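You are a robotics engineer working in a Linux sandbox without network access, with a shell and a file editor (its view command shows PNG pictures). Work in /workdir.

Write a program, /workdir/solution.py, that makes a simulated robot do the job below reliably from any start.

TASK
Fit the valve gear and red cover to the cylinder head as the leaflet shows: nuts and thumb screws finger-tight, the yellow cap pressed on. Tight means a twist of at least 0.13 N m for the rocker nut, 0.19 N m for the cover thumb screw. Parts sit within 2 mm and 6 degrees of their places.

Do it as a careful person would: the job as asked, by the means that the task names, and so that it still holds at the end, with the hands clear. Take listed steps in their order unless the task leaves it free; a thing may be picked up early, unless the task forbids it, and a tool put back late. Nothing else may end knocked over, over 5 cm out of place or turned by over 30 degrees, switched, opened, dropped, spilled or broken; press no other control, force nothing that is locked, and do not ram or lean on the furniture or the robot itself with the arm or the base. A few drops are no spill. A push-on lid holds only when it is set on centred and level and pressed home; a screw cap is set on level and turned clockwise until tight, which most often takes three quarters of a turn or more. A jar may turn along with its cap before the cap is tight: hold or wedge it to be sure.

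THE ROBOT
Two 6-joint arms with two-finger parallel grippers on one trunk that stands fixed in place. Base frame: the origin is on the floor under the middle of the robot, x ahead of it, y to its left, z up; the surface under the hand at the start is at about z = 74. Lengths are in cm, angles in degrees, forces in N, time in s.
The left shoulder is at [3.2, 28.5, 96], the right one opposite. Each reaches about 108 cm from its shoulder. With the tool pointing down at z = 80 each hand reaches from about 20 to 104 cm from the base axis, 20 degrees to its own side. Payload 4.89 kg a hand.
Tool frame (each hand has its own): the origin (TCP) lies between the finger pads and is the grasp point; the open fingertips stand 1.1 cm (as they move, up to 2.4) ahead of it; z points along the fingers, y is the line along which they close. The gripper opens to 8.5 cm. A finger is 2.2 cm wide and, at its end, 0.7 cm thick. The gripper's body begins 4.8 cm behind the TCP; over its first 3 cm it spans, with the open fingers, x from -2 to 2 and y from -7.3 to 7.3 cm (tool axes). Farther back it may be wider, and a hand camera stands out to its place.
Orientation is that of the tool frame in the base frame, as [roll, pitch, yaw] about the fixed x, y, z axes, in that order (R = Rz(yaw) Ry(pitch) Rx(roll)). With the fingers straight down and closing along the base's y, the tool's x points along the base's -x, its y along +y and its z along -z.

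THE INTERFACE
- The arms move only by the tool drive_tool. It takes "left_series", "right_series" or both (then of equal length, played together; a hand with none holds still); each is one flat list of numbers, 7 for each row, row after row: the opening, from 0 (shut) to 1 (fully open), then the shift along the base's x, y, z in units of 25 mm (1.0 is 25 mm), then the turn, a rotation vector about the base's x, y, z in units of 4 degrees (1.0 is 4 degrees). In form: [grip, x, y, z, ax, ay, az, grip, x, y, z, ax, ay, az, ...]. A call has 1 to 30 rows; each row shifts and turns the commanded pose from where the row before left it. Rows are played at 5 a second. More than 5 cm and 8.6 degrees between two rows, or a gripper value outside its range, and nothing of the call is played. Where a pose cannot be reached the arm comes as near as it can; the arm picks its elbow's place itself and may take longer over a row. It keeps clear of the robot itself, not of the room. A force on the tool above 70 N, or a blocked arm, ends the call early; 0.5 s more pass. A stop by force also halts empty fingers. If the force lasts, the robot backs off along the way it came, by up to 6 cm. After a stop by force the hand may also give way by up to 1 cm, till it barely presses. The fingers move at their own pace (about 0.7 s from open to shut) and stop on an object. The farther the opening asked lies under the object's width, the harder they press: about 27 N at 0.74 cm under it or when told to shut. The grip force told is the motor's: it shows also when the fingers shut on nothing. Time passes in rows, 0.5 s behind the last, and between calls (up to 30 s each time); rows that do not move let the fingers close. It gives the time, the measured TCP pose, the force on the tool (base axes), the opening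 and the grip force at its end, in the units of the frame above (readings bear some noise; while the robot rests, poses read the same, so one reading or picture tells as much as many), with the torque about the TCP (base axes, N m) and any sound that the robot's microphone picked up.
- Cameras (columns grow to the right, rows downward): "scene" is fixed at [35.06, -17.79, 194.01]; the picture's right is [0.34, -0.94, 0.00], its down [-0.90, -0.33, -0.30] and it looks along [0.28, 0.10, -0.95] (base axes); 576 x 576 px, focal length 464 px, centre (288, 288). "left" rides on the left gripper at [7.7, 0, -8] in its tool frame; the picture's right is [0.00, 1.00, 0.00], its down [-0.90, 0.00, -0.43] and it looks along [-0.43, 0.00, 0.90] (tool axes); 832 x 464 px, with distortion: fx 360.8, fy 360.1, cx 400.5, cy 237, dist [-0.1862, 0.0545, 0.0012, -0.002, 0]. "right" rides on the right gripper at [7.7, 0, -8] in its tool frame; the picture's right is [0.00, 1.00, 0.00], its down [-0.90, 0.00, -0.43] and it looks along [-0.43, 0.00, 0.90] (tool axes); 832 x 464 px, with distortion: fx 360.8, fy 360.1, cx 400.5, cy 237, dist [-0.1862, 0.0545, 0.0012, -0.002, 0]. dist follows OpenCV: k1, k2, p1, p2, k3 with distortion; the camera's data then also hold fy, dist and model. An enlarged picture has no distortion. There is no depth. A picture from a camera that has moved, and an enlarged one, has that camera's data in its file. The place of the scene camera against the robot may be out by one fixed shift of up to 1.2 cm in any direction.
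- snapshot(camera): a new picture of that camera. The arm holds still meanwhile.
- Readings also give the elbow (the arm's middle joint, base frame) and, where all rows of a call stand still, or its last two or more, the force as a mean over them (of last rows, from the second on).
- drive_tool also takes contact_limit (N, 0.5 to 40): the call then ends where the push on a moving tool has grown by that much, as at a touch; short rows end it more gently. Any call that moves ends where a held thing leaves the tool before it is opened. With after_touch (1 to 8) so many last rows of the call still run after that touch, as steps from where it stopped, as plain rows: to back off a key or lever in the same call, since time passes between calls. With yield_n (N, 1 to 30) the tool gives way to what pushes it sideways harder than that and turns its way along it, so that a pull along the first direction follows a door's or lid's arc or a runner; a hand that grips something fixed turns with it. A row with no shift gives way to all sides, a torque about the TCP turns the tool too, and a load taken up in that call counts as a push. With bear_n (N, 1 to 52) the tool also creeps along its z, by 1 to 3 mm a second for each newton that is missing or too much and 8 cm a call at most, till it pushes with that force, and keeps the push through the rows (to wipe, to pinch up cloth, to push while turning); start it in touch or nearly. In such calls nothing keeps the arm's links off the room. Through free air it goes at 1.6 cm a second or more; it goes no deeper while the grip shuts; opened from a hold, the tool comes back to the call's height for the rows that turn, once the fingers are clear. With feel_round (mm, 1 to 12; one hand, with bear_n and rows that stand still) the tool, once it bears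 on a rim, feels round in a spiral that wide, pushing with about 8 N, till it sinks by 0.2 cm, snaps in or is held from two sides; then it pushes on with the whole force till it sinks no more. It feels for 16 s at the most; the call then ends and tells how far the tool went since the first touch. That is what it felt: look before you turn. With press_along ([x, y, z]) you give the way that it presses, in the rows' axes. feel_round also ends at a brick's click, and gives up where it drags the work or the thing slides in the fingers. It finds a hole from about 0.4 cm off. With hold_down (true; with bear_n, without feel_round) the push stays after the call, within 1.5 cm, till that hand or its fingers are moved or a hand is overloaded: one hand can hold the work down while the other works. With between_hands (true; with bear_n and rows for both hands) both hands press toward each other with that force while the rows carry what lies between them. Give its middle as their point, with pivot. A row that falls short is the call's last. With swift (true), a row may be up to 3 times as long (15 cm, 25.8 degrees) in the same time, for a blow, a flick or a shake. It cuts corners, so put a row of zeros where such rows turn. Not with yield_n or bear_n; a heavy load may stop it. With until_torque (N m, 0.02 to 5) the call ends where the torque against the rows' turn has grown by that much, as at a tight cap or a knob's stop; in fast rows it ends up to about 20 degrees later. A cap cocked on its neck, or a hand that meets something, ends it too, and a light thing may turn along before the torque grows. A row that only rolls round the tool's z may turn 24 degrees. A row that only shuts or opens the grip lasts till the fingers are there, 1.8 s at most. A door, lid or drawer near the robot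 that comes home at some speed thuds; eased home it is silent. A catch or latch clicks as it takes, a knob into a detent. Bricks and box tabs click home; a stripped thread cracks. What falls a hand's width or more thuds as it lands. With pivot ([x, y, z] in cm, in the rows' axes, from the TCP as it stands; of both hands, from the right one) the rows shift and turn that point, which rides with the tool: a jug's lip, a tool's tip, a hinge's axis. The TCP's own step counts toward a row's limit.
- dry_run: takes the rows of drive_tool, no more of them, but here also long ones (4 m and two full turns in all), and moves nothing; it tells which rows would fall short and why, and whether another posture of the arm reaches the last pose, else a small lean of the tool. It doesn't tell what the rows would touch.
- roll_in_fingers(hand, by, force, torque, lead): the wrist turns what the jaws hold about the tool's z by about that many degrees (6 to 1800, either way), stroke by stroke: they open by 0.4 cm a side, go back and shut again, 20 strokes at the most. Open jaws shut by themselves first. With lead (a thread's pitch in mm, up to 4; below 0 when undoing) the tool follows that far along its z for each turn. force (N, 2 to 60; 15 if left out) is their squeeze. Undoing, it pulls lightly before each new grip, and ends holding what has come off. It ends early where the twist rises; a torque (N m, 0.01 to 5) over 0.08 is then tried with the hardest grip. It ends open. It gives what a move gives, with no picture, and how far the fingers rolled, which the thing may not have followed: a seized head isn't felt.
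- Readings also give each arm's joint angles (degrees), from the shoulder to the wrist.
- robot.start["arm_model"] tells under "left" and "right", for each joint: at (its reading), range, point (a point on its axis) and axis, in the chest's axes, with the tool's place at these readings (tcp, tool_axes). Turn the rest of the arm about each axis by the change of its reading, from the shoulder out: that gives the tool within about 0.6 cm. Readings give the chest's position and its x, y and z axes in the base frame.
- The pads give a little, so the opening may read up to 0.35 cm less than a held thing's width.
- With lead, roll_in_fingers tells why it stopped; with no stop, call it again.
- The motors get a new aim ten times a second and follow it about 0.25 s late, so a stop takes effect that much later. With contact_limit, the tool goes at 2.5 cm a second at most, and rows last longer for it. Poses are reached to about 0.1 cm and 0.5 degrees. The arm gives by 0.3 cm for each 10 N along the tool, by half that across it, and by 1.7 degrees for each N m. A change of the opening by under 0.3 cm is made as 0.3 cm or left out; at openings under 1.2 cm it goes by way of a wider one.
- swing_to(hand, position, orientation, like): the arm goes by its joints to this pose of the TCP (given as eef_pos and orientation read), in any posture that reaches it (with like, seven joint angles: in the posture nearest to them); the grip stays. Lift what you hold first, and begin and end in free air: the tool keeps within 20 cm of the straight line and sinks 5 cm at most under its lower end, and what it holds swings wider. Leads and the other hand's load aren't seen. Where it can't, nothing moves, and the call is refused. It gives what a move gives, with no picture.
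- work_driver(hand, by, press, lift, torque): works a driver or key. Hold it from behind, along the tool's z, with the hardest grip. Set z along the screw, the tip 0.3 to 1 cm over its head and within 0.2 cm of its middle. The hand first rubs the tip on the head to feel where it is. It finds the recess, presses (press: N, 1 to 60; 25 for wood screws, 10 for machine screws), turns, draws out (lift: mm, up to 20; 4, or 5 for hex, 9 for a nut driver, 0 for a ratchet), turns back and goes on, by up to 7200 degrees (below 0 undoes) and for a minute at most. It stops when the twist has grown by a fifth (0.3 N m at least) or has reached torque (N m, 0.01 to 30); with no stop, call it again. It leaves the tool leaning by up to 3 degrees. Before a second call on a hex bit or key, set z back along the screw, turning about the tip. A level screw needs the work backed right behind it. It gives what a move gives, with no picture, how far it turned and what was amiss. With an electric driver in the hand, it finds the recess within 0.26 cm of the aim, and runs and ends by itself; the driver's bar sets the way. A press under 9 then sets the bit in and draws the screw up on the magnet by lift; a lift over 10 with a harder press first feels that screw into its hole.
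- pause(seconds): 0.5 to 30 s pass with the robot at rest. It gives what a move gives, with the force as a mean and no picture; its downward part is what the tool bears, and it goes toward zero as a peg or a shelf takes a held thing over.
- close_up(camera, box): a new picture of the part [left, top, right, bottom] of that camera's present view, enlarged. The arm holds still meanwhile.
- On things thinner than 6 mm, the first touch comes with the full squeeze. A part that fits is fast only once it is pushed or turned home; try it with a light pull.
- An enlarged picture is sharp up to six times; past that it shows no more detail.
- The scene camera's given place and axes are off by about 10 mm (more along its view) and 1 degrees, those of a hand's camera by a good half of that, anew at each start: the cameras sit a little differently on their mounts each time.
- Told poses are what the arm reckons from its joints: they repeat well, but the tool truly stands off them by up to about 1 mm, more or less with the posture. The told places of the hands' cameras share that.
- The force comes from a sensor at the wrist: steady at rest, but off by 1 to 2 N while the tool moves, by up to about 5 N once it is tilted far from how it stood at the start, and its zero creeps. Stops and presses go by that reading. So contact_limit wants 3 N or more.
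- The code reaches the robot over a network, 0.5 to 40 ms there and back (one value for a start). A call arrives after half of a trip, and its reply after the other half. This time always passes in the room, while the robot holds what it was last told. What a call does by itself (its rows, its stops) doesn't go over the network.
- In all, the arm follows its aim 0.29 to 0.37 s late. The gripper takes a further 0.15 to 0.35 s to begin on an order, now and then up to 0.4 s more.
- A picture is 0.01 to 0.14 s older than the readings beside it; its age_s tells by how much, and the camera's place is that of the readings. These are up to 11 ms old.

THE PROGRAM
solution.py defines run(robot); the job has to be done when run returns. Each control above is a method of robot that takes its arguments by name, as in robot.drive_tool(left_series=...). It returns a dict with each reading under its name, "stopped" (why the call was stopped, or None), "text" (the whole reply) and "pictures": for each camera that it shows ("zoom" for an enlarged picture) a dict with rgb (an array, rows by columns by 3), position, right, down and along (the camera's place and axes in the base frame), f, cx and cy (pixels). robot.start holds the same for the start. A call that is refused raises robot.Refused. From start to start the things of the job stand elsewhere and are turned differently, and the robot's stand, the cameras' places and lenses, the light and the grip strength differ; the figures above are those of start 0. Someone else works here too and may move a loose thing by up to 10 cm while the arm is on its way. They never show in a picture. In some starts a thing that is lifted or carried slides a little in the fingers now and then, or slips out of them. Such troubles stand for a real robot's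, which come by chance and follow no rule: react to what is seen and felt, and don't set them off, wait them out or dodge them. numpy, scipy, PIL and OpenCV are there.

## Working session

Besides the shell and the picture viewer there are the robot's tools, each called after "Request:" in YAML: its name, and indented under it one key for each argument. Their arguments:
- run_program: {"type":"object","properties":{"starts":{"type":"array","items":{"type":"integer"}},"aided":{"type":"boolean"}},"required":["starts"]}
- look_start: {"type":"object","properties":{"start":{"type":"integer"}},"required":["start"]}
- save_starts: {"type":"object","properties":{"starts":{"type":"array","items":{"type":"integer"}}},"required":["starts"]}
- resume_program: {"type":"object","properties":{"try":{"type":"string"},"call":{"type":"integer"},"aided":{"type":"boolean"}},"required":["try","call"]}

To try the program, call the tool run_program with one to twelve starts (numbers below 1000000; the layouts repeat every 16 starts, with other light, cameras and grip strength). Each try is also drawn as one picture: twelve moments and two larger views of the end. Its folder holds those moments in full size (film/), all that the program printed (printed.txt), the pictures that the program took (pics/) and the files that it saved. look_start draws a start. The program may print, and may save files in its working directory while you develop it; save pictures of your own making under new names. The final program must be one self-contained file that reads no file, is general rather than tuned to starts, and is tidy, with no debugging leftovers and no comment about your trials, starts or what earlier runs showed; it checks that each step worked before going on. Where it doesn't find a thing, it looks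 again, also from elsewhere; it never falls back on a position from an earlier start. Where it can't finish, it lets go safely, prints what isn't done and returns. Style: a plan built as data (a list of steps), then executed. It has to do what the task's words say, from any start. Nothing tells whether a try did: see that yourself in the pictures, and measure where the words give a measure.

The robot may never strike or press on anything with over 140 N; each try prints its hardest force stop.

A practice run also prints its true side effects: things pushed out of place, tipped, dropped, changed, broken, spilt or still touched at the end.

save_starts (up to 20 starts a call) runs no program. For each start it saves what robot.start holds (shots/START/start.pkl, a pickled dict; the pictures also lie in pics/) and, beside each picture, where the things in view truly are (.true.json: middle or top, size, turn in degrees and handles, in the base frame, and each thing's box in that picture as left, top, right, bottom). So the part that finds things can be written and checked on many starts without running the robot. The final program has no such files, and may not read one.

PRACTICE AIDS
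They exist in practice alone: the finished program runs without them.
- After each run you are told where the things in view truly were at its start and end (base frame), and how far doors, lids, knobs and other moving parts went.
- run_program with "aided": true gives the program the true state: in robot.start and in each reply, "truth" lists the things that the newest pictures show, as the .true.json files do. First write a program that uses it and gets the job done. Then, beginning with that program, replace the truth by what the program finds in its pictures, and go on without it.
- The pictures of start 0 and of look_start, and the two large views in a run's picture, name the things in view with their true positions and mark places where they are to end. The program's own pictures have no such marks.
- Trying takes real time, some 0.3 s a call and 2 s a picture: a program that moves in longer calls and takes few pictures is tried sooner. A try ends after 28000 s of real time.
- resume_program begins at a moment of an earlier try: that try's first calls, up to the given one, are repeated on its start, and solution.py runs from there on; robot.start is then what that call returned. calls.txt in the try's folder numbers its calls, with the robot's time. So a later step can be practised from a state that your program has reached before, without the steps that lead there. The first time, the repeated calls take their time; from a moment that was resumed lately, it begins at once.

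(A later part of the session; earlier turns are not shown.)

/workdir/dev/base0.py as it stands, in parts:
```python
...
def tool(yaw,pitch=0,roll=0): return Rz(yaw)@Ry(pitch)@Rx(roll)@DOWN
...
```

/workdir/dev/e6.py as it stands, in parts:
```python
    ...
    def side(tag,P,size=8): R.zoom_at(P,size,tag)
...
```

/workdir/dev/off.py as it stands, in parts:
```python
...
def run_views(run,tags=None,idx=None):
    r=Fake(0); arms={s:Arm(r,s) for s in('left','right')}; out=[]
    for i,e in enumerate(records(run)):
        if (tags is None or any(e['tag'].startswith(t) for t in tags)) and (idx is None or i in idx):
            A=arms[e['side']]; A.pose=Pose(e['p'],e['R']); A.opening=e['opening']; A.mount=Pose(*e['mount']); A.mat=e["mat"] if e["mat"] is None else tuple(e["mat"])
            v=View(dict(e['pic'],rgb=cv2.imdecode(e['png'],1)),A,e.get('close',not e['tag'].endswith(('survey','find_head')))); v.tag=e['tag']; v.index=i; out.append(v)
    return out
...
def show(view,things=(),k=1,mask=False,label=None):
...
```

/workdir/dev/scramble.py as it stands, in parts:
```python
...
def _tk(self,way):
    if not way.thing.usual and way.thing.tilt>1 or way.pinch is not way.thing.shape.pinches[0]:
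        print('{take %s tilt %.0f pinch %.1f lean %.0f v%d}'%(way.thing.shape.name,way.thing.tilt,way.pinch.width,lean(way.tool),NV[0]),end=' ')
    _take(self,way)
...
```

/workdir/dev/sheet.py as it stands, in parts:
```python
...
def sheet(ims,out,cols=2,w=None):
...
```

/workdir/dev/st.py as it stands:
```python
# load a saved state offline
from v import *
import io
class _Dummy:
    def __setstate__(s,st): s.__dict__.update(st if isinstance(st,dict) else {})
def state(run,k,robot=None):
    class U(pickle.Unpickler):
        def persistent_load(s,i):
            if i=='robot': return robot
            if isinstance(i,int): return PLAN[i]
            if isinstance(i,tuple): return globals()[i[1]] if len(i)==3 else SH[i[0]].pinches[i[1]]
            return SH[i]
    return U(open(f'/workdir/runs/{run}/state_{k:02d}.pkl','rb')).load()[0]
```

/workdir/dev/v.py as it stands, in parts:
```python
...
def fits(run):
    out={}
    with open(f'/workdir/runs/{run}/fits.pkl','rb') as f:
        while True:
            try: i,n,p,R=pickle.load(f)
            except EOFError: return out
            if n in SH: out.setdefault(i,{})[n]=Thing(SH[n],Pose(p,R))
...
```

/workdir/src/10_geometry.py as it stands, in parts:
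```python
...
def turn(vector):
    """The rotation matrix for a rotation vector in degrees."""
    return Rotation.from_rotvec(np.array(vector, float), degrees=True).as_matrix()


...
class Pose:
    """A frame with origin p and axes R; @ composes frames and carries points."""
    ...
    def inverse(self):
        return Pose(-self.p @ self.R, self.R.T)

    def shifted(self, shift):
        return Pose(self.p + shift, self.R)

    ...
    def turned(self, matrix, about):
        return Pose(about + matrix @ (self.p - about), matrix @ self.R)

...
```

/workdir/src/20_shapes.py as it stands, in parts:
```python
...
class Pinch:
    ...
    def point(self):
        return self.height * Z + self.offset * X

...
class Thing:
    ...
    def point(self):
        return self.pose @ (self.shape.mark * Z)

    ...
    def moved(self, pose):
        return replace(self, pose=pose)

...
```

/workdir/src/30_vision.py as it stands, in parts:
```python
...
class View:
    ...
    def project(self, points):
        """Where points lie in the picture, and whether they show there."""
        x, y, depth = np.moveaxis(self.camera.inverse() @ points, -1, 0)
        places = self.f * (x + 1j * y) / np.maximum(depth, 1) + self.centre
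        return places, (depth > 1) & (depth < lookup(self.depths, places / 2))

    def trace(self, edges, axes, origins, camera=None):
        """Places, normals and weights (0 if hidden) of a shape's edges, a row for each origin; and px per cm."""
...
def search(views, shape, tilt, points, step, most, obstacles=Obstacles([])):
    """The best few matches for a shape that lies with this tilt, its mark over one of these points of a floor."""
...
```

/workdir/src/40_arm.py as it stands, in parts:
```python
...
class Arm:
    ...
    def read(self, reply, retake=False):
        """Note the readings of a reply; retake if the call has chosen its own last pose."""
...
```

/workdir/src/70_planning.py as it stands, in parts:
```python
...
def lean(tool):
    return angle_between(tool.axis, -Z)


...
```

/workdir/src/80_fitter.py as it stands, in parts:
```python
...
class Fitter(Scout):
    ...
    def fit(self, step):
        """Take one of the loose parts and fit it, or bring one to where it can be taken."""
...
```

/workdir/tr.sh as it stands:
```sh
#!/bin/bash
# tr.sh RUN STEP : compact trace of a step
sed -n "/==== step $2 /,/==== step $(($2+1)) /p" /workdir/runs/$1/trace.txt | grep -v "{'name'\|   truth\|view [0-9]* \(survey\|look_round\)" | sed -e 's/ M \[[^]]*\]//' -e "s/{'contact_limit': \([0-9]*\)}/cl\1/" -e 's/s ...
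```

```bash
cd /workdir && diff src_bak_028/40_arm.py src/40_arm.py; cat dev/cramp.py | head -30; cat dev/self.py | head -60; cat dev/ik.py | head -60
```

```text
63a64,71
>     def folded(self, pose, first):
>         """Whether the hand comes close to the forearm. The arm would swing into another posture there."""
>         reach = first - self.shoulder
>         bend = np.sqrt(max(0, self.REACH ** 2 - reach @ reach)) * unit(Z - unit(reach) * unit(reach)[2])
>         forearm, offsets = (bend - reach) / 2, pose @ HAND_SKIN - first
>         shares = np.clip(offsets @ forearm / (forearm @ forearm), 0, 1)
>         return np.linalg.norm(offsets - shares[:, None] * forearm, axis=1).min() < 8
> 
65c73
<         """How much farther the arm could stretch; below 0 if it cannot take this pose."""
---
>         """How much farther the arm could stretch; below 0 if it cannot or should not take this pose."""
67c75
<         if abs(self.roll(pose)) > 170 or abs(unit(first - middle) @ pose.axis) > 0.92:
---
>         if abs(self.roll(pose)) > 170 or not -0.92 < unit(first - middle) @ pose.axis < 0.76 or self.folded(pose, first):
from ex import *
def bench_at(run,k,last,shape):
    f=state(run,k); e=exam(run,last,shape); B=f.bench
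    t=e.finds[0]
    B.things=[x for x in B.things if x.seat or x.shape in (HEAD,LEAFLET)]+[x for x in e.things if x.shape not in(HEAD,LEAFLET) and min(np.linalg.norm(x.point-y.point) for y in B.things if y.seat or y.shape is HEAD)>.5]+[t]
    return f,t
CASES=[('026_start65',3,186,PUSHROD),('026_start78',15,243,NUT),('026_start79',11,259,COLLAR)]
if __name__=='__main__':
  for run,k,last,shape in CASES:
    f,t=bench_at(run,k,last,shape); H=f.bench.head.pose
    print(run,shape.name,'in head frame',H.inverse()@t.point,H.inverse()@t.pose.p,'axis',t.pose.axis,'yaw',t.pose.yaw,'corners',(H.inverse()@t.corners).min(0),(H.inverse()@t.corners).max(0))
    print('   near',[(o.shape.name,round(Obstacles([o]).gaps(t.skin,9).min(),1)) for o in f.bench.others(t) if Obstacles([o]).gaps(t.skin,9).min()<9])
from ik import *
import re,glob
sys.path.insert(0,'/workdir')
import solution as s
np.set_printoptions(precision=1,suppress=True,linewidth=200)
class Rb: start=S
arms={k[0]:s.Arm(Rb,k) for k in('left','right')}
m=S['arm_model']['left']; P=np.array(m['point']); a=arms['l']
print(a.shoulder, a.wrist(a.pose.p,a.pose.axis),P+[0,0,96])
U,F=42.5,39.2
def seg(pts,a,b):
    t=np.clip((pts-a)@(b-a)/((b-a)@(b-a)),0,1); return np.linalg.norm(pts-a-t[:,None]*(b-a),axis=1).min()
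def measure(arm,pose,w):
    last,mid,first=arm.wrist(pose.p,pose.axis)
    d=first-arm.shoulder; L=np.linalg.norm(d); u=d/L; up=s.unit(s.Z-u*u[2])
    x=(U*U-F*F+L*L)/(2*L); elbow=arm.shoulder+x*u+np.sqrt(max(0,U*U-x*x))*up
    pts=pose@s.gripper_skin(w)
    return seg(pts,elbow,first),np.degrees(np.arcsin(s.unit(first-mid)@pose.axis)),arm.roll(pose)
if __name__=='__main__':
  rows=[]
  for f in sorted(glob.glob('/workdir/runs/02[0-8]*/trace.txt')):
    for l in open(f):
        g=re.match(r'(\d+) drive (.) .*-> (\[.*?\]) (\[.*?\]) F .* w (\S+) ',l)
        if g and not('028_start108' in f and int(g[1])>250):
            o=eval(g[4]); pose=s.Pose(eval(g[3]),R.from_euler('xyz',o,degrees=True).as_matrix())
            if s.lean(pose)>20:
                rows.append((*measure(arms[g[2]],pose,8.5),measure(arms[g[2]],pose,round(min(8.5,max(0,float(g[5]))),1))[0],float(g[5]),s.lean(pose),f.split('/')[3],g[1]))
  rows.sort(); print(len(rows)); seen=set()
  for r in rows:
    if (r[6],round(r[0])) not in seen and len(seen)<40: seen.add((r[6],round(r[0]))); print(np.array(r[:6]),r[6:])
  A=np.array([r[:6] for r in rows]); print(np.percentile(A[:,0],[1,2,5,10,25,50]),np.percentile(A[:,1],[0,1,5,25,50,75,95,99,100]))
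import pickle,numpy as np,sys
from scipy.spatial.transform import Rotation as R
from scipy.optimize import least_squares
S=pickle.load(open('/workdir/shots/0/start.pkl','rb'))
def fk(side,q,pts=False):
    m=S['arm_model'][side]; P=np.array(m['point'],float); A=np.array(m['axis'],float)
    tcp=np.array(m['tcp'],float); ax=np.array(m['tool_axes'],float).T
    for k in range(7):
        if not A[k].any(): continue
        r=R.from_rotvec(A[k]/np.linalg.norm(A[k])*(q[k]-m['at'][k]),degrees=True).as_matrix(); c=P[k].copy()
        P[k+1:]=(P[k+1:]-c)@r.T+c; A[k+1:]=A[k+1:]@r.T; tcp=r@(tcp-c)+c; ax=r@ax
    c=np.array([0,0,96.])
    return (tcp+c,ax,P+c) if pts else (tcp+c,ax)
def ik(side,p,Rm,q0):
    def f(q):
        t,a=fk(side,q); return np.r_[t-p,R.from_matrix(a@Rm.T).as_rotvec()*20,1e-4*(q-q0)]
    return least_squares(f,q0).x
```

```bash
cd /workdir && echo "#### 118"; ./tr.sh 032_start118 20 | grep -v "^ *\(rocker\|nut\|collar\|cap\|thumb\|pushrod\|cover\) " | head -62; echo "#### 119"; ./tr.sh 032_start119 20 | grep -v "^ *\(rocker\|nut\|collar\|cap\|thumb\|pushrod\|cover\) " | head -42
```

```text
#### 118
==== step 20 thumb screw call 600
601 l 1 [0. 0. 0.] -> [42.03,55.97,110.01] [-179.9,-0.2,-180.0] F [1.4,0.8,0.9] w 3.65 
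602 r 6 [ 0. 0. 14.6] -> [61.94,-17.56,110.04] [-179.4,0.0,163.5] F [-0.3,1.1,-0.3] w 3.95 
603 r 20 [-19.9 -38.4 0. ] -> [42.0,-55.89,109.99] [-179.8,-0.3,179.9] F [0.1,0.2,0.4] w 3.91 
604 l 26 [ 46.2 -29.9 0. ] -> [88.17,25.92,110.01] [-163.7,-23.5,-130.6] F [3.7,-0.7,0.2] w 3.65 
605 l 4 [ 4. -0.6 -7.7] -> [92.16,25.36,102.31] [-163.6,-23.5,-130.7] F [3.6,-1.1,0.7] w 3.65 
606 l 19 [ 0. 0. -17.] cl10 -> [92.15,25.41,85.3] [-163.7,-23.5,-130.7] F [4.1,-0.9,1.0] w 3.65 
 view 154 sight
 fit thumb screw [87.93 17.71 74.25] yaw 57.9 axis [0.53 0.84 0.14] moved [0.06 0. 0. ] edges 0.64
608 l 14 [ 0. -0.1 -5.5] cl8 -> [92.17,25.3,79.8] [-163.6,-23.5,-130.7] F [4.2,-0.9,1.0] w 3.65 
 view 155 sight
 fit thumb screw [87.89 17.68 74.25] yaw 57.6 axis [0.53 0.84 0.14] moved [0.06 0. 0. ] edges 0.60
610 l 9 [ 0. 0. -2.5] cl5 -> [92.2,25.31,77.29] [-163.6,-23.5,-130.7] F [3.6,-1.4,0.6] w 3.65 
611 l 1 [0. 0. 0.] -> [92.2,25.31,77.29] [-163.7,-23.5,-130.7] F [3.7,-1.5,0.5] w 3.65 
 view 156 sight
 fit thumb screw [87.89 17.71 74.25] yaw 57.4 axis [0.53 0.83 0.14] moved [ 0.01 -0.01 0. ] edges 0.59
613 l 1 [0. 0. 0.] -> [92.2,25.31,77.3] [-163.6,-23.5,-130.7] F [3.6,-1.5,0.8] w 2.74 
614 l 3 [0. 0. 4.] -> [92.16,25.29,81.21] [-163.7,-23.5,-130.7] F [4.3,-1.5,0.2] w 2.74 
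615 l 22 [-19.56 -13.95 16. ] -> [72.58,11.33,97.28] [-146.2,26.6,-170.4] F [3.5,-1.2,-2.2] w 2.74 
616 l 3 [0. 0. 0.7] -> [72.54,11.27,97.97] [-146.2,26.6,-170.4] F [3.5,-0.7,-3.0] w 2.74 
617 l 11 [-12.2 -8.7 0. ] -> [60.33,2.58,97.99] [179.9,57.5,149.9] F [3.7,-0.5,-4.0] w 2.74 
 view 157 sight_load
 fit thumb screw [62.39 1.62 88.97] yaw -15.5 axis [-0.05 0.01 1. ] moved [0.08 0.06 0.04] edges 0.73
 load [-0.71 0.02 1.73] shift [-0.03 0.02 -0.02] turn [-0.3 -2.9 1.3]
 view 158 sight_work
 fit cover [61.9 -8. 79.82] yaw -0.0 axis [0. 0. 1.] moved [-0.01 -0.04 0. ] edges 0.73
620 l 3 [ 0. -0.1 0.1] -> [60.39,2.43,98.07] [-177.8,54.5,151.8] F [3.5,-0.7,-3.5] w 2.74 
621 l 3 [-0.1 0.1 0. ] -> [60.25,2.54,98.08] [-177.8,54.5,151.8] F [3.6,-0.2,-3.8] w 2.74 
622 l 3 [0.1 0. 0. ] -> [60.39,2.56,98.08] [-177.8,54.5,151.8] F [3.5,-0.7,-3.8] w 2.74 
 view 159 sight_load
 fit thumb screw [61.99 1.62 88.96] yaw -15.0 axis [-0. 0. 1.] moved [-0. 0.12 0. ] edges 0.67
 load [-0.71 0.02 1.73] shift [-0. 0.01 -0. ] turn [-0.4 -0.5 -0.4]
 view 160 sight_work
 fit cover [61.92 -7.99 79.82] yaw -0.1 axis [0. 0. 1.] moved [0.02 0.01 0. ] edges 0.74
625 l 3 [ 0. -0.1 0. ] -> [60.33,2.46,98.07] [-177.9,54.0,151.7] F [3.3,-0.9,-3.3] w 2.74 
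626 l 30 [ 0. 0. -5.87] cl5 -> [60.34,2.46,96.27] [-177.9,54.1,151.7] F [3.7,-1.0,-2.7] w 2.74 TOUCH12
627 l 5 [0. 0. 0.] {'bear_n': 8,'press_along': [0.0,0.0,-1.0],'feel_round': 3} -> [60.22,2.52,95.91] [-177.8,54.8,151.2] F [3.1,-2.5,5.5] w 2.74 the left tool went since 
628 l 6 [0. 0. 0.9] -> [60.28,2.61,96.41] [-178.0,54.1,152.0] F [3.1,-1.2,-3.8] w 2.74 
629 l 30 [ 0. 0. -5.92] cl5 -> [60.27,2.61,95.94] [-178.0,54.2,152.0] F [3.4,-1.3,-2.4] w 2.74 TOUCH5
630 l 7 [0. 0. 2.1] -> [60.27,2.6,97.99] [-178.0,54.1,152.0] F [3.2,-0.8,-4.0] w 2.74 
631 l 3 [ 0.1 -0.1 0.1] -> [60.37,2.51,98.11] [-178.0,54.1,151.3] F [3.2,-0.6,-3.9] w 2.74 
 view 161 sight_load
 fit thumb screw [61.9 1.61 89.34] yaw -14.8 axis [ 0.03 -0.01 1. ] moved [-0.06 0.14 0.03] edges 0.65
 load [-1.14 0.03 1.71] shift [-0.42 0.01 -0.02] turn [-0.3 1.6 -0.4]
 view 162 sight_work
 fit cover [61.93 -8.01 79.82] yaw -0.1 axis [0. 0. 1.] moved [ 0. -0.02 0. ] edges 0.74
634 l 3 [-0.2 0.1 -0.5] -> [60.12,2.54,97.65] [-178.5,55.6,150.9] F [3.3,-0.7,-3.8] w 2.74 
 view 163 sight_load
 fit thumb screw [61.85 1.58 88.93] yaw -14.8 axis [ 0.01 -0.01 1. ] moved [-0.02 0.01 0.01] edges 0.65
 load [-1.14 0.03 1.7 ] shift [-0.01 0. -0.01] turn [ 0. 0.2 -0. ]
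 view 164 sight_work
 fit cover [61.89 -7.99 79.82] yaw -0.1 axis [0. 0. 1.] moved [-0.04 0.02 0. ] edges 0.74
637 l 3 [0. 0.1 0. ] -> [60.18,2.66,97.66] [-178.4,56.1,151.0] F [3.8,-1.2,-3.5] w 2.74 
638 l 30 [ 0. 0. -5.87] cl5 -> [60.16,2.65,95.88] [-178.4,56.2,151.0] F [3.9,-0.9,-2.0] w 2.74 TOUCH12
639 l 5 [0. 0. 0.] {'bear_n': 8,'press_along': [0.0,0.0,-1.0],'feel_round': 3} -> [60.1,2.46,95.45] [-179.0,56.5,148.5] F [3.4,-0.3,3.3] w 2.7 the left tool went since th
640 l 6 [0. 0. 0.9] -> [60.08,2.46,95.97] [-178.2,56.0,150.1] F [3.1,-1.1,-4.6] w 2.7 
641 l 30 [ 0. 0. -5.92] cl5 -> [60.08,2.45,95.49] [-178.2,56.0,150.1] F [4.0,-1.1,-2.8] w 2.7 TOUCH6
642 l 7 [0. 0. 2.2] -> [60.07,2.46,97.6] [-178.2,56.0,150.1] F [3.5,-0.6,-4.6] w 2.7 
643 l 3 [0. 0. 2.] -> [60.11,2.46,99.65] [-178.2,56.0,150.1] F [3.5,-0.9,-4.6] w 2.7 
644 l 17 [-1.2 15.3 -0.1] -> [58.94,17.7,99.51] [164.3,-24.6,159.7] F [0.6,1.1,1.6] w 2.7 
645 l 22 [ -0.1 0. -19.3] cl10 -> [58.74,17.76,80.13] [164.3,-24.6,159.7] F [1.0,1.0,1.7] w 2.7 
 view 165 sight_load
#### 119
==== step 20 thumb screw call 684
685 l 1 [0. 0. 0.] -> [42.02,55.98,110.12] [-179.7,0.0,-179.8] F [-0.6,-0.1,1.0] w 3.61 
686 r 6 [ 0. 0. 14.5] -> [56.99,-17.62,109.96] [179.8,-1.0,-140.4] F [0.2,-1.2,0.1] w 3.92 
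687 r 13 [-15. -38.4 0. ] -> [42.01,-56.01,109.91] [180.0,-0.2,-180.0] F [0.3,-1.1,0.1] w 3.92 
688 l 22 [ 30.5 -57.4 0. ] -> [72.52,-1.45,110.12] [-163.8,-23.1,-168.4] F [-2.2,1.2,-0.7] w 3.61 
689 l 3 [ 0.8 -0.5 -0.9] -> [73.31,-1.93,109.2] [-163.8,-23.1,-168.3] F [-2.4,1.3,-0.4] w 3.61 
690 l 26 [ 0. 0. -23.9] cl10 -> [73.29,-1.94,85.18] [-163.8,-23.1,-168.3] F [-2.2,1.5,0.3] w 3.61 
 view 179 sight
 fit thumb screw [65.27 -5.35 74.25] yaw 22.4 axis [0.92 0.38 0.14] moved [ 0.05 -0.03 0. ] edges 0.71
692 l 13 [-0.2 0.3 -5.4] cl8 -> [73.06,-1.62,79.83] [-163.9,-23.3,-165.9] F [-2.0,1.2,0.5] w 3.61 
 view 180 sight
 fit thumb screw [65.21 -5.38 74.25] yaw 22.4 axis [0.92 0.38 0.14] moved [0.01 0.02 0. ] edges 0.68
694 l 9 [ 0. 0. -2.6] cl5 -> [73.07,-1.62,77.26] [-163.9,-23.3,-165.9] F [-2.3,1.2,0.5] w 3.61 
695 l 1 [0. 0. 0.] -> [73.07,-1.62,77.25] [-163.9,-23.3,-165.9] F [-2.3,1.3,0.2] w 3.61 
 view 181 sight
 fit thumb screw [65.18 -5.37 74.25] yaw 22.2 axis [0.92 0.37 0.14] moved [-0.06 0.02 0. ] edges 0.63
697 l 1 [0. 0. 0.] -> [73.07,-1.62,77.26] [-163.9,-23.3,-165.9] F [-2.1,1.1,0.4] w 2.72 
698 l 3 [0. 0. 4.] -> [73.06,-1.63,81.19] [-163.9,-23.3,-165.9] F [-2.5,1.0,-1.2] w 2.72 
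699 l 13 [-5.51 1.28 16. ] -> [67.6,-0.31,97.16] [-153.7,-0.2,-177.9] F [-1.4,1.8,-1.0] w 2.72 
700 l 3 [0. 0. 0.8] -> [67.59,-0.29,97.99] [-153.7,-0.2,-177.9] F [-1.9,2.4,-0.7] w 2.72 
701 l 13 [-12.2 2.8 0. ] -> [55.33,2.52,98.02] [-179.4,57.5,150.4] F [0.8,2.3,-1.2] w 2.72 
 view 182 sight_load
 fit thumb screw [57.37 1.35 89.12] yaw -15.1 axis [-0.04 0.02 1. ] moved [ 0.08 0.02 -0.01] edges 0.70
 load [-0.86 0. 1.74] shift [-0.19 0. 0.01] turn [-0.2 -2.9 0.3]
 view 183 sight_work
 fit cover [56.94 -8.1 79.79] yaw -0.2 axis [0. 0. 1.] moved [-0.03 -0.07 0. ] edges 0.75
704 l 3 [ 0. -0.1 -0.1] -> [55.41,2.34,97.93] [-178.8,54.6,150.9] F [0.3,2.1,-1.1] w 2.72 
705 l 3 [-0.1 0.1 0. ] -> [55.26,2.47,97.91] [-178.8,54.6,150.9] F [0.8,1.9,-1.2] w 2.72 
 view 184 sight_load
 fit thumb screw [56.89 1.51 88.89] yaw -15.1 axis [ 0. -0. 1.] moved [ 0.01 0.03 -0.01] edges 0.59
 load [-0.85 -0. 1.74] shift [ 0. -0.01 0. ] turn [-0.1 0. 0.2]
 view 185 sight_work
 fit cover [56.95 -8.12 79.79] yaw -0.2 axis [0. 0. 1.] moved [ 0. -0.02 0. ] edges 0.74
708 l 3 [0.1 0. 0. ] -> [55.41,2.47,97.92] [-178.8,54.6,150.9] F [0.0,1.8,-1.2] w 2.72 
709 l 3 [-0.1 0. 0. ] -> [55.27,2.46,97.91] [-178.8,54.6,150.9] F [0.2,1.8,-1.4] w 2.72 
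710 l 30 [ 0. 0. -5.87] cl5 -> [55.24,2.47,96.18] [-178.8,54.7,150.9] F [1.3,1.9,0.4] w 2.72 TOUCH12
711 l 5 [0. 0. 0.] {'bear_n': 8,'press_along': [0.0,0.0,-1.0],'feel_round': 3} -> [54.95,2.4,96.1] [-178.4,55.4,150.8] F [2.3,0.6,7.4] w 2.72 the left tool went since the
712 l 6 [0. 0. 0.9] -> [54.9,2.43,96.64] [-178.6,54.9,151.1] F [0.5,1.7,-1.5] w 2.72 
713 l 30 [ 0. 0. -5.92] cl5 -> [54.85,2.47,95.82] [-178.6,55.0,151.1] F [0.3,1.8,-0.1] w 2.72 TOUCH7
714 l 7 [0. 0. 2.1] -> [54.86,2.49,97.93] [-178.6,54.9,151.1] F [0.5,2.1,-1.3] w 2.72 
715 l 17 [-1.7 15.1 0. ] -> [53.23,17.64,97.92] [163.7,-26.0,160.2] F [0.0,-2.1,0.9] w 2.72 
716 l 20 [ -0.1 0. -17.8] cl10 -> [53.06,17.6,80.07] [163.7,-25.9,160.2] F [0.6,-1.9,0.8] w 2.72 
```

```bash
cd /workdir/dev && export OMP_NUM_THREADS=1 OPENBLAS_NUM_THREADS=1 && cat pk.py sw.py; python pk.py 032_start118:157 032_start118:159 032_start119:182 032_start113:165 c2
```

```text
# pk.py RUN:idx[:Wcrop] ... sheet from several runs
from v import *
ims=[]
for a in sys.argv[1:]:
    if ':' not in a: continue
    run,i=a.split(':')[:2]; run=full(run if '_' in run else '026_start'+run); v=run_views(run,idx=[int(i)])[0]
    im=show(v,[] if 'raw' in sys.argv else fits(run).get(v.index,{}).values(),mask='mask' in sys.argv,label=' ')
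    h,w=im.shape[:2]
    if 'crop' in sys.argv: im=np.ascontiguousarray(im[:,(w-h)//2:(w+h)//2])
    cv2.putText(im,a+' '+v.tag,(5,22),0,.7,(0,255,255),2); ims.append(im)
sheet(ims,'/workdir/view/a.png',next((int(a[1:]) for a in sys.argv if a[0]=='c' and a[1:].isdigit()),3))
from st import *
import re
import solution as S_
cases=[]
for f in sorted(glob.glob('/workdir/runs/02[68]*/trace.txt')):
    run=f.split('/')[3]; T=open(f).read(); F=None
    for m in re.finditer(r'==== step (19|20) (.*?)(?===== step|\Z)',T,re.S):
        g=re.search(r'view (\d+) sight_load\n(?:    fit[^\n]*\n)*    load \[[^\]]*\] shift \[([^\]]*)\] turn \[([^\]]*)\]',m[2])
        if g:
            F=F or fits(run); i=int(g[1]); v=run_views(run,idx=[i])[0]; t=next(iter(F[i].values()))
            arm=copy(v.arm); arm.pose=Pose(v.tool.p,v.tool.R); L=t.moved(arm.pose.inverse()@t.pose)
            s,w=np.array(g[2].split(),float),np.array(g[3].split(),float)
            cases.append((run,i,v,arm,L.moved(L.pose.turned(turn(-w),L.point).shifted(-s))))
def redo(edges):
    SCREW.edges=edges; out=[]
    for run,i,v,arm,prior in cases:
        arm.load=prior; arm.look_at=lambda *a:v; sight_load(arm); out.append(turn_vector(arm.load.pose.R@prior.pose.R.T)[1])
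    return np.array(out)
def model(rt=.24,rs=.26,z0=0,r0=.17,rk=1.375):
    return np.vstack([round_rim(rt, span(0.2, 1.3, 0.14)), round_rim(rs, span(1.7, 7.2, 0.42)),
                     round_rim(rk, span(8.2, 9.05, 0.12)), circle(1.15, 9.33, wall=True, count=22)]
                    + [circle(radius, z, face=-1, wall=True, count=count)
                       for radius, z, count in ((r0, z0, 14), (0.22, 1.37, 6), (0.78, 7.48, 16), (1.37, 8.05, 22))])
if __name__=='__main__':
    np.set_printoptions(precision=1,suppress=True,linewidth=220)
    print([c[0][9:]+':%d'%c[1] for c in cases])
    for k in ({},dict(rt=.26),dict(rt=.22),dict(rs=.25),dict(z0=.04),dict(z0=-.04),dict(z0=-.08)):
        o=redo(model(**k)); print(k,o,np.median(o))
    SCREW.edges=model(); ims=[]
    for run,i,v,arm,prior in [cases[k] for k in(0,2,4,7,9,11,12,13,18)]:
        arm.load=prior; t=arm.held; im=show(v,[t],mask=False); u=v.project(t.pose@np.array([[0,0,.8],[0,0,8.2]]))[0]
        ims.append(np.vstack([cv2.resize(cv2.getRectSubPix(im,(w,w//2+20),(q.real,q.imag)),(600,340)) for q,w in zip(u,(130,240))]))
    sheet(ims,'/workdir/view/a.png',5)
```

View /workdir/view/a.png

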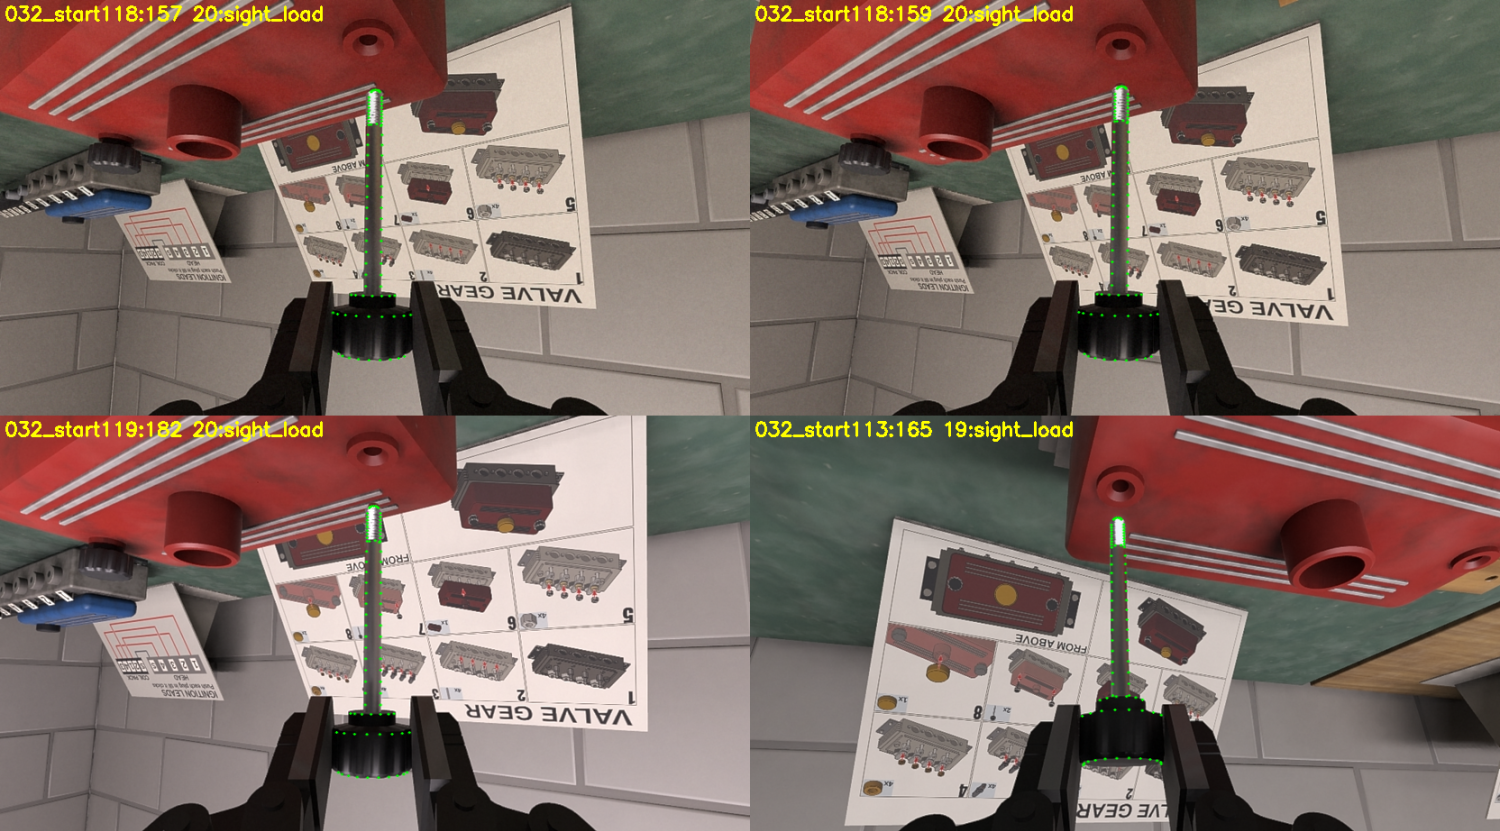

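```bash
cd /workdir/dev && export OMP_NUM_THREADS=1 OPENBLAS_NUM_THREADS=1 && cat > sw2.py <<'E'
from st import *
import re
cases=[]
for f in sorted(glob.glob('/workdir/runs/028*/trace.txt')+glob.glob('/workdir/runs/032*/trace.txt')):
    run=f.split('/')[3]; T=open(f).read(); F=None
    for m in re.finditer(r'==== step (19|20) (.*?)(?===== step|\Z)',T,re.S):
        g=re.search(r'view (\d+) sight_load\n(?:    fit[^\n]*\n)*    load \[[^\]]*\] shift \[([^\]]*)\] turn \[([^\]]*)\]',m[2])
        if g:
            F=F or fits(run); i=int(g[1]); v=run_views(run,idx=[i])[0]; t=next(iter(F[i].values()))
            if t.tilt>20: continue
            arm=copy(v.arm); arm.pose=Pose(v.tool.p,v.tool.R); L=t.moved(arm.pose.inverse()@t.pose)
            s,w=np.array(g[2].split(),float),np.array(g[3].split(),float)
            rest=m[2][g.end():]; d=re.search(r"drive . 30 \[[^\]]*\] \{'contact_limit': 5\}[^\n]*\n[^\n]*\n?[^\n]*",rest)
            cases.append((run,i,v,arm,L.moved(L.pose.turned(turn(-w),L.point).shifted(-s)),t,s,w,'feel_round' in rest[:rest.find('roll_')],d[0] if d else ''))
if __name__=='__main__':
    for run,i,v,arm,prior,t,s,w,rim,d in cases:
        print(run,i,arm.side[0],'lean %.0f'%lean(arm.pose),'prior',prior.point.round(2),'shift',s,'turn',w,'RIM' if rim else '',re.findall(r'F (\[.*?\])',d))
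    ims=[]
    for run,i,v,arm,prior,t,*_ in [c for c in cases if c[7][1]<-1.5][:8]:
        arm.load=prior; col=[]
        for th in (arm.held,t):
            im=show(v,[th],mask=False,label=' '); u=v.project(t.pose@np.array([[0,0,.6],[0,0,8.4]]))[0]
            col+=[cv2.resize(cv2.getRectSubPix(im,(w,w*2//3),(q.real,q.imag)),(450,300),interpolation=cv2.INTER_CUBIC) for q,w in zip(u,(110,170))]
        im=np.vstack([col[0],col[2],col[1],col[3]]); cv2.putText(im,f'{run[-3:]}:{i}',(5,25),0,.9,(0,255,255),2); ims.append(im)
    sheet(ims,'/workdir/view/a.png',len(ims))
E
python sw2.py
```

```text
028_start100 152 l lean 42 prior [0.02 0.   1.66] shift [-0.02 -0.01 -0.01] turn [ 0.1 -1.5 -0.1] RIM ['[0.3, -2.0, 1.4]', '[0.8, -1.4, 2.9]', '[0.7, -0.7, 3.3]']
028_start100 159 l lean 58 prior [ 0.09 -0.    1.48] shift [-0.02  0.02 -0.01] turn [-0.2 -2.2  1.2] RIM ['[0.5, -0.5, 2.7]', '[7.4, -4.1, 10.7]', '[5.9, 0.2, 0.3]']
028_start102 157 r lean 42 prior [ 0.   -0.    1.72] shift [-0.02 -0.   -0.01] turn [-0.1 -1.6  0.1]  ['[-1.3, -0.6, -0.1]', '[-4.2, -3.8, -1.9]', '[-1.0, -0.9, -0.1]']
028_start102 164 l lean 58 prior [-0.59  0.    1.76] shift [-0.1  -0.03 -0.  ] turn [-0.4  0.   0.7]  ['[0.8, 1.9, -0.3]', '[-2.8, 2.7, -2.3]', '[0.3, 1.2, -0.8]']
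028_start103 157 r lean 58 prior [0.03 0.   1.55] shift [-0.  0. -0.] turn [-0.2 -0.3  0.3]  ['[4.6, 0.7, 0.6]', '[4.7, 1.3, 1.0]', '[4.6, 1.2, 0.6]']
028_start103 164 l lean 57 prior [-0.64  0.    1.67] shift [-0.11  0.02 -0.01] turn [-0.3 -4.3 -0.4] RIM ['[-0.3, 1.9, -1.2]', '[-0.1, 0.7, 6.6]', '[-1.9, 3.1, -2.9]']
028_start104 164 l lean 42 prior [ 0.01 -0.    1.66] shift [-0.01 -0.04 -0.01] turn [-0.3 -0.9  0.3] RIM ['[-1.3, 0.0, -0.8]', '[-1.0, -0.8, 1.0]', '[-1.3, -0.4, 0.9]']
028_start104 171 l lean 42 prior [ 0.04 -0.    1.71] shift [-0.    0.01 -0.  ] turn [-0.4 -1.   1.2] RIM ['[-1.0, 0.0, -1.1]', '[-1.6, -0.8, 0.6]', '[-1.7, -0.8, 0.2]']
028_start105 179 l lean 42 prior [0.08 0.   1.71] shift [-0.   -0.01 -0.  ] turn [-0.3 -0.8  0.3] RIM ['[1.3, 1.3, -0.8]', '[2.0, 0.6, 0.3]', '[1.2, 1.3, 1.1]']
028_start105 186 l lean 58 prior [-0.7  -0.    1.73] shift [ 0.09 -0.   -0.01] turn [-0.2 -4.6  1.2] RIM ['[1.2, 1.8, -0.3]', '[0.5, 2.3, -0.1]', '[0.3, 2.1, -0.3]']
028_start106 152 l lean 42 prior [ 0.   -0.    1.71] shift [-0.01 -0.01 -0.01] turn [-0.3 -1.2  0.2]  ['[-3.2, -2.6, -1.6]', '[-3.1, -3.0, -1.1]', '[-3.6, -2.9, -1.7]']
028_start106 183 l lean 42 prior [ 0.04 -0.    1.73] shift [-0.06  0.    0.03] turn [ 0.1 -0.9  1.6]  ['[-2.3, -2.3, -1.5]', '[-4.6, -4.9, -0.6]', '[-2.6, -2.1, -0.9]']
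028_start107 302 r lean 42 prior [ 0.07 -0.    1.68] shift [-0.01  0.02 -0.01] turn [-0.  -1.4  0. ]  ['[1.9, -0.9, 0.3]', '[2.6, 0.0, 0.4]', '[2.5, -0.2, 0.0]']
028_start107 309 l lean 42 prior [ 0.02 -0.    1.68] shift [ 0.21 -0.01  0.01] turn [-0.2 -5.8  0.1] RIM ['[0.9, -0.1, -1.3]', '[1.7, -0.6, 2.1]', '[2.0, -0.7, 1.4]']
028_start109 181 r lean 42 prior [0.   0.   1.71] shift [-0.01  0.01 -0.  ] turn [ 0.2 -1.4 -0.2]  ['[-0.3, -0.2, -0.7]', '[-0.6, 0.5, 0.0]', '[0.3, 0.2, -0.8]']
028_start109 188 l lean 50 prior [0.03 0.   1.61] shift [-0.01  0.   -0.01] turn [-0.3 -2.  -0.6] RIM ['[0.0, 0.4, -1.9]', '[3.0, -2.1, -0.9]', '[3.0, -0.5, -2.4]']
032_start110 210 l lean 42 prior [0.03 0.   1.68] shift [ 0.07 -0.03 -0.02] turn [-0.1 -0.7  0.1]  ['[-0.9, -1.2, -0.4]', '[-0.5, -2.0, 0.5]', '[-0.9, -1.3, -0.1]']
032_start110 217 l lean 42 prior [ 0.11 -0.    1.61] shift [0.   0.01 0.  ] turn [-0.4 -1.2  0.3]  ['[-0.5, -0.8, 0.5]', '[-0.7, -0.3, 0.4]', '[-1.0, -0.6, 0.3]']
032_start111 148 l lean 42 prior [-0.03  0.    1.7 ] shift [-0.01 -0.03 -0.  ] turn [-0.  -1.5  0. ]  ['[0.2, 2.0, -0.7]', '[-0.4, 1.6, -0.4]', '[-0.4, 2.0, -1.0]']
032_start111 155 l lean 42 prior [-0.01 -0.    1.7 ] shift [-0.   -0.01 -0.  ] turn [-0.  -1.3 -0.9]  ['[0.3, 1.5, -1.1]', '[-0.1, 1.1, -0.4]', '[-0.4, 1.9, -1.1]']
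032_start112 156 r lean 42 prior [-0.   -0.01  1.71] shift [-0.02 -0.01 -0.01] turn [-0.3 -1.4  0.3]  ['[-0.9, 0.7, 1.7]', '[-0.3, 0.9, 2.2]', '[-0.8, 0.6, 1.8]']
032_start112 163 l lean 42 prior [-0.04  0.    1.7 ] shift [-0.02  0.01 -0.01] turn [-0.2 -1.5  0.2] RIM ['[-1.1, 0.0, 0.9]', '[-10.3, 6.2, 8.0]', '[-6.1, 3.6, 0.2]']
032_start113 165 r lean 42 prior [-0.2  -0.    1.55] shift [0.22 0.02 0.02] turn [ 0.3 -2.2 -0.3]  ['[-2.2, -1.1, 1.6]', '[-4.9, -1.6, 2.1]', '[-2.5, -0.9, 1.2]']
032_start113 172 l lean 42 prior [-0.02  0.    1.6 ] shift [-0.02  0.   -0.01] turn [ 0.3 -1.4 -0.3]  ['[-0.3, 2.1, -4.1]', '[-0.6, 4.8, -3.4]', '[-0.5, 1.7, -3.8]']
032_start114 171 l lean 42 prior [-0.06 -0.    1.69] shift [-0.    0.03 -0.  ] turn [ 0.1 -1.1 -0.1]  ['[0.4, 1.7, 2.3]', '[1.5, 1.2, 2.6]', '[1.1, 0.8, 2.1]']
032_start114 178 l lean 42 prior [ 0.03 -0.    1.69] shift [-0.04  0.01  0.05] turn [-0.2 -0.8  1. ] RIM ['[0.7, 0.6, 1.9]', '[1.2, 0.8, 2.2]', '[4.7, 1.6, 10.8]']
032_start116 188 l lean 42 prior [ 0.04 -0.01  1.67] shift [-0.   -0.02  0.  ] turn [-0.1 -1.2  0.1]  ['[1.3, 2.3, -2.1]', '[1.8, 2.3, -1.1]', '[1.8, 2.1, -1.8]']
032_start116 195 l lean 58 prior [0.16 0.   1.56] shift [-0.11  0.   -0.01] turn [-0.1 -1.6  0.2] RIM ['[2.0, 3.1, -2.8]', '[8.0, 0.0, -3.9]', '[4.3, 1.0, -2.9]']
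032_start117 249 l lean 42 prior [-0.05 -0.    1.66] shift [-0.01 -0.01 -0.01] turn [-0.2 -1.3  0.2]  ['[0.1, -0.4, 1.1]', '[0.0, -0.8, 1.9]', '[0.0, -0.6, 1.3]']
032_start118 150 r lean 42 prior [0.09 0.   1.69] shift [-0.02  0.02 -0.01] turn [ 0.6 -1.4 -0.5] RIM ['[-0.9, 0.9, 0.6]', '[-0.3, 1.3, 0.9]', '[-0.6, 0.9, 1.5]']
032_start118 157 l lean 57 prior [-0.68 -0.    1.75] shift [-0.03  0.02 -0.02] turn [-0.3 -2.9  1.3] RIM ['[3.7, -1.0, -2.7]', '[3.1, -2.5, 5.5]', '[3.1, -1.2, -3.8]']
032_start119 175 r lean 58 prior [-0.   -0.    1.51] shift [-0.01 -0.02 -0.01] turn [ 0.2 -1.6  0.6] RIM ['[3.1, -4.4, 1.4]', '[3.7, -4.4, 1.6]', '[3.3, -4.6, 2.3]']
032_start119 182 l lean 58 prior [-0.67  0.    1.73] shift [-0.19  0.    0.01] turn [-0.2 -2.9  0.3] RIM ['[1.3, 1.9, 0.4]', '[2.3, 0.6, 7.4]', '[0.5, 1.7, -1.5]']
```

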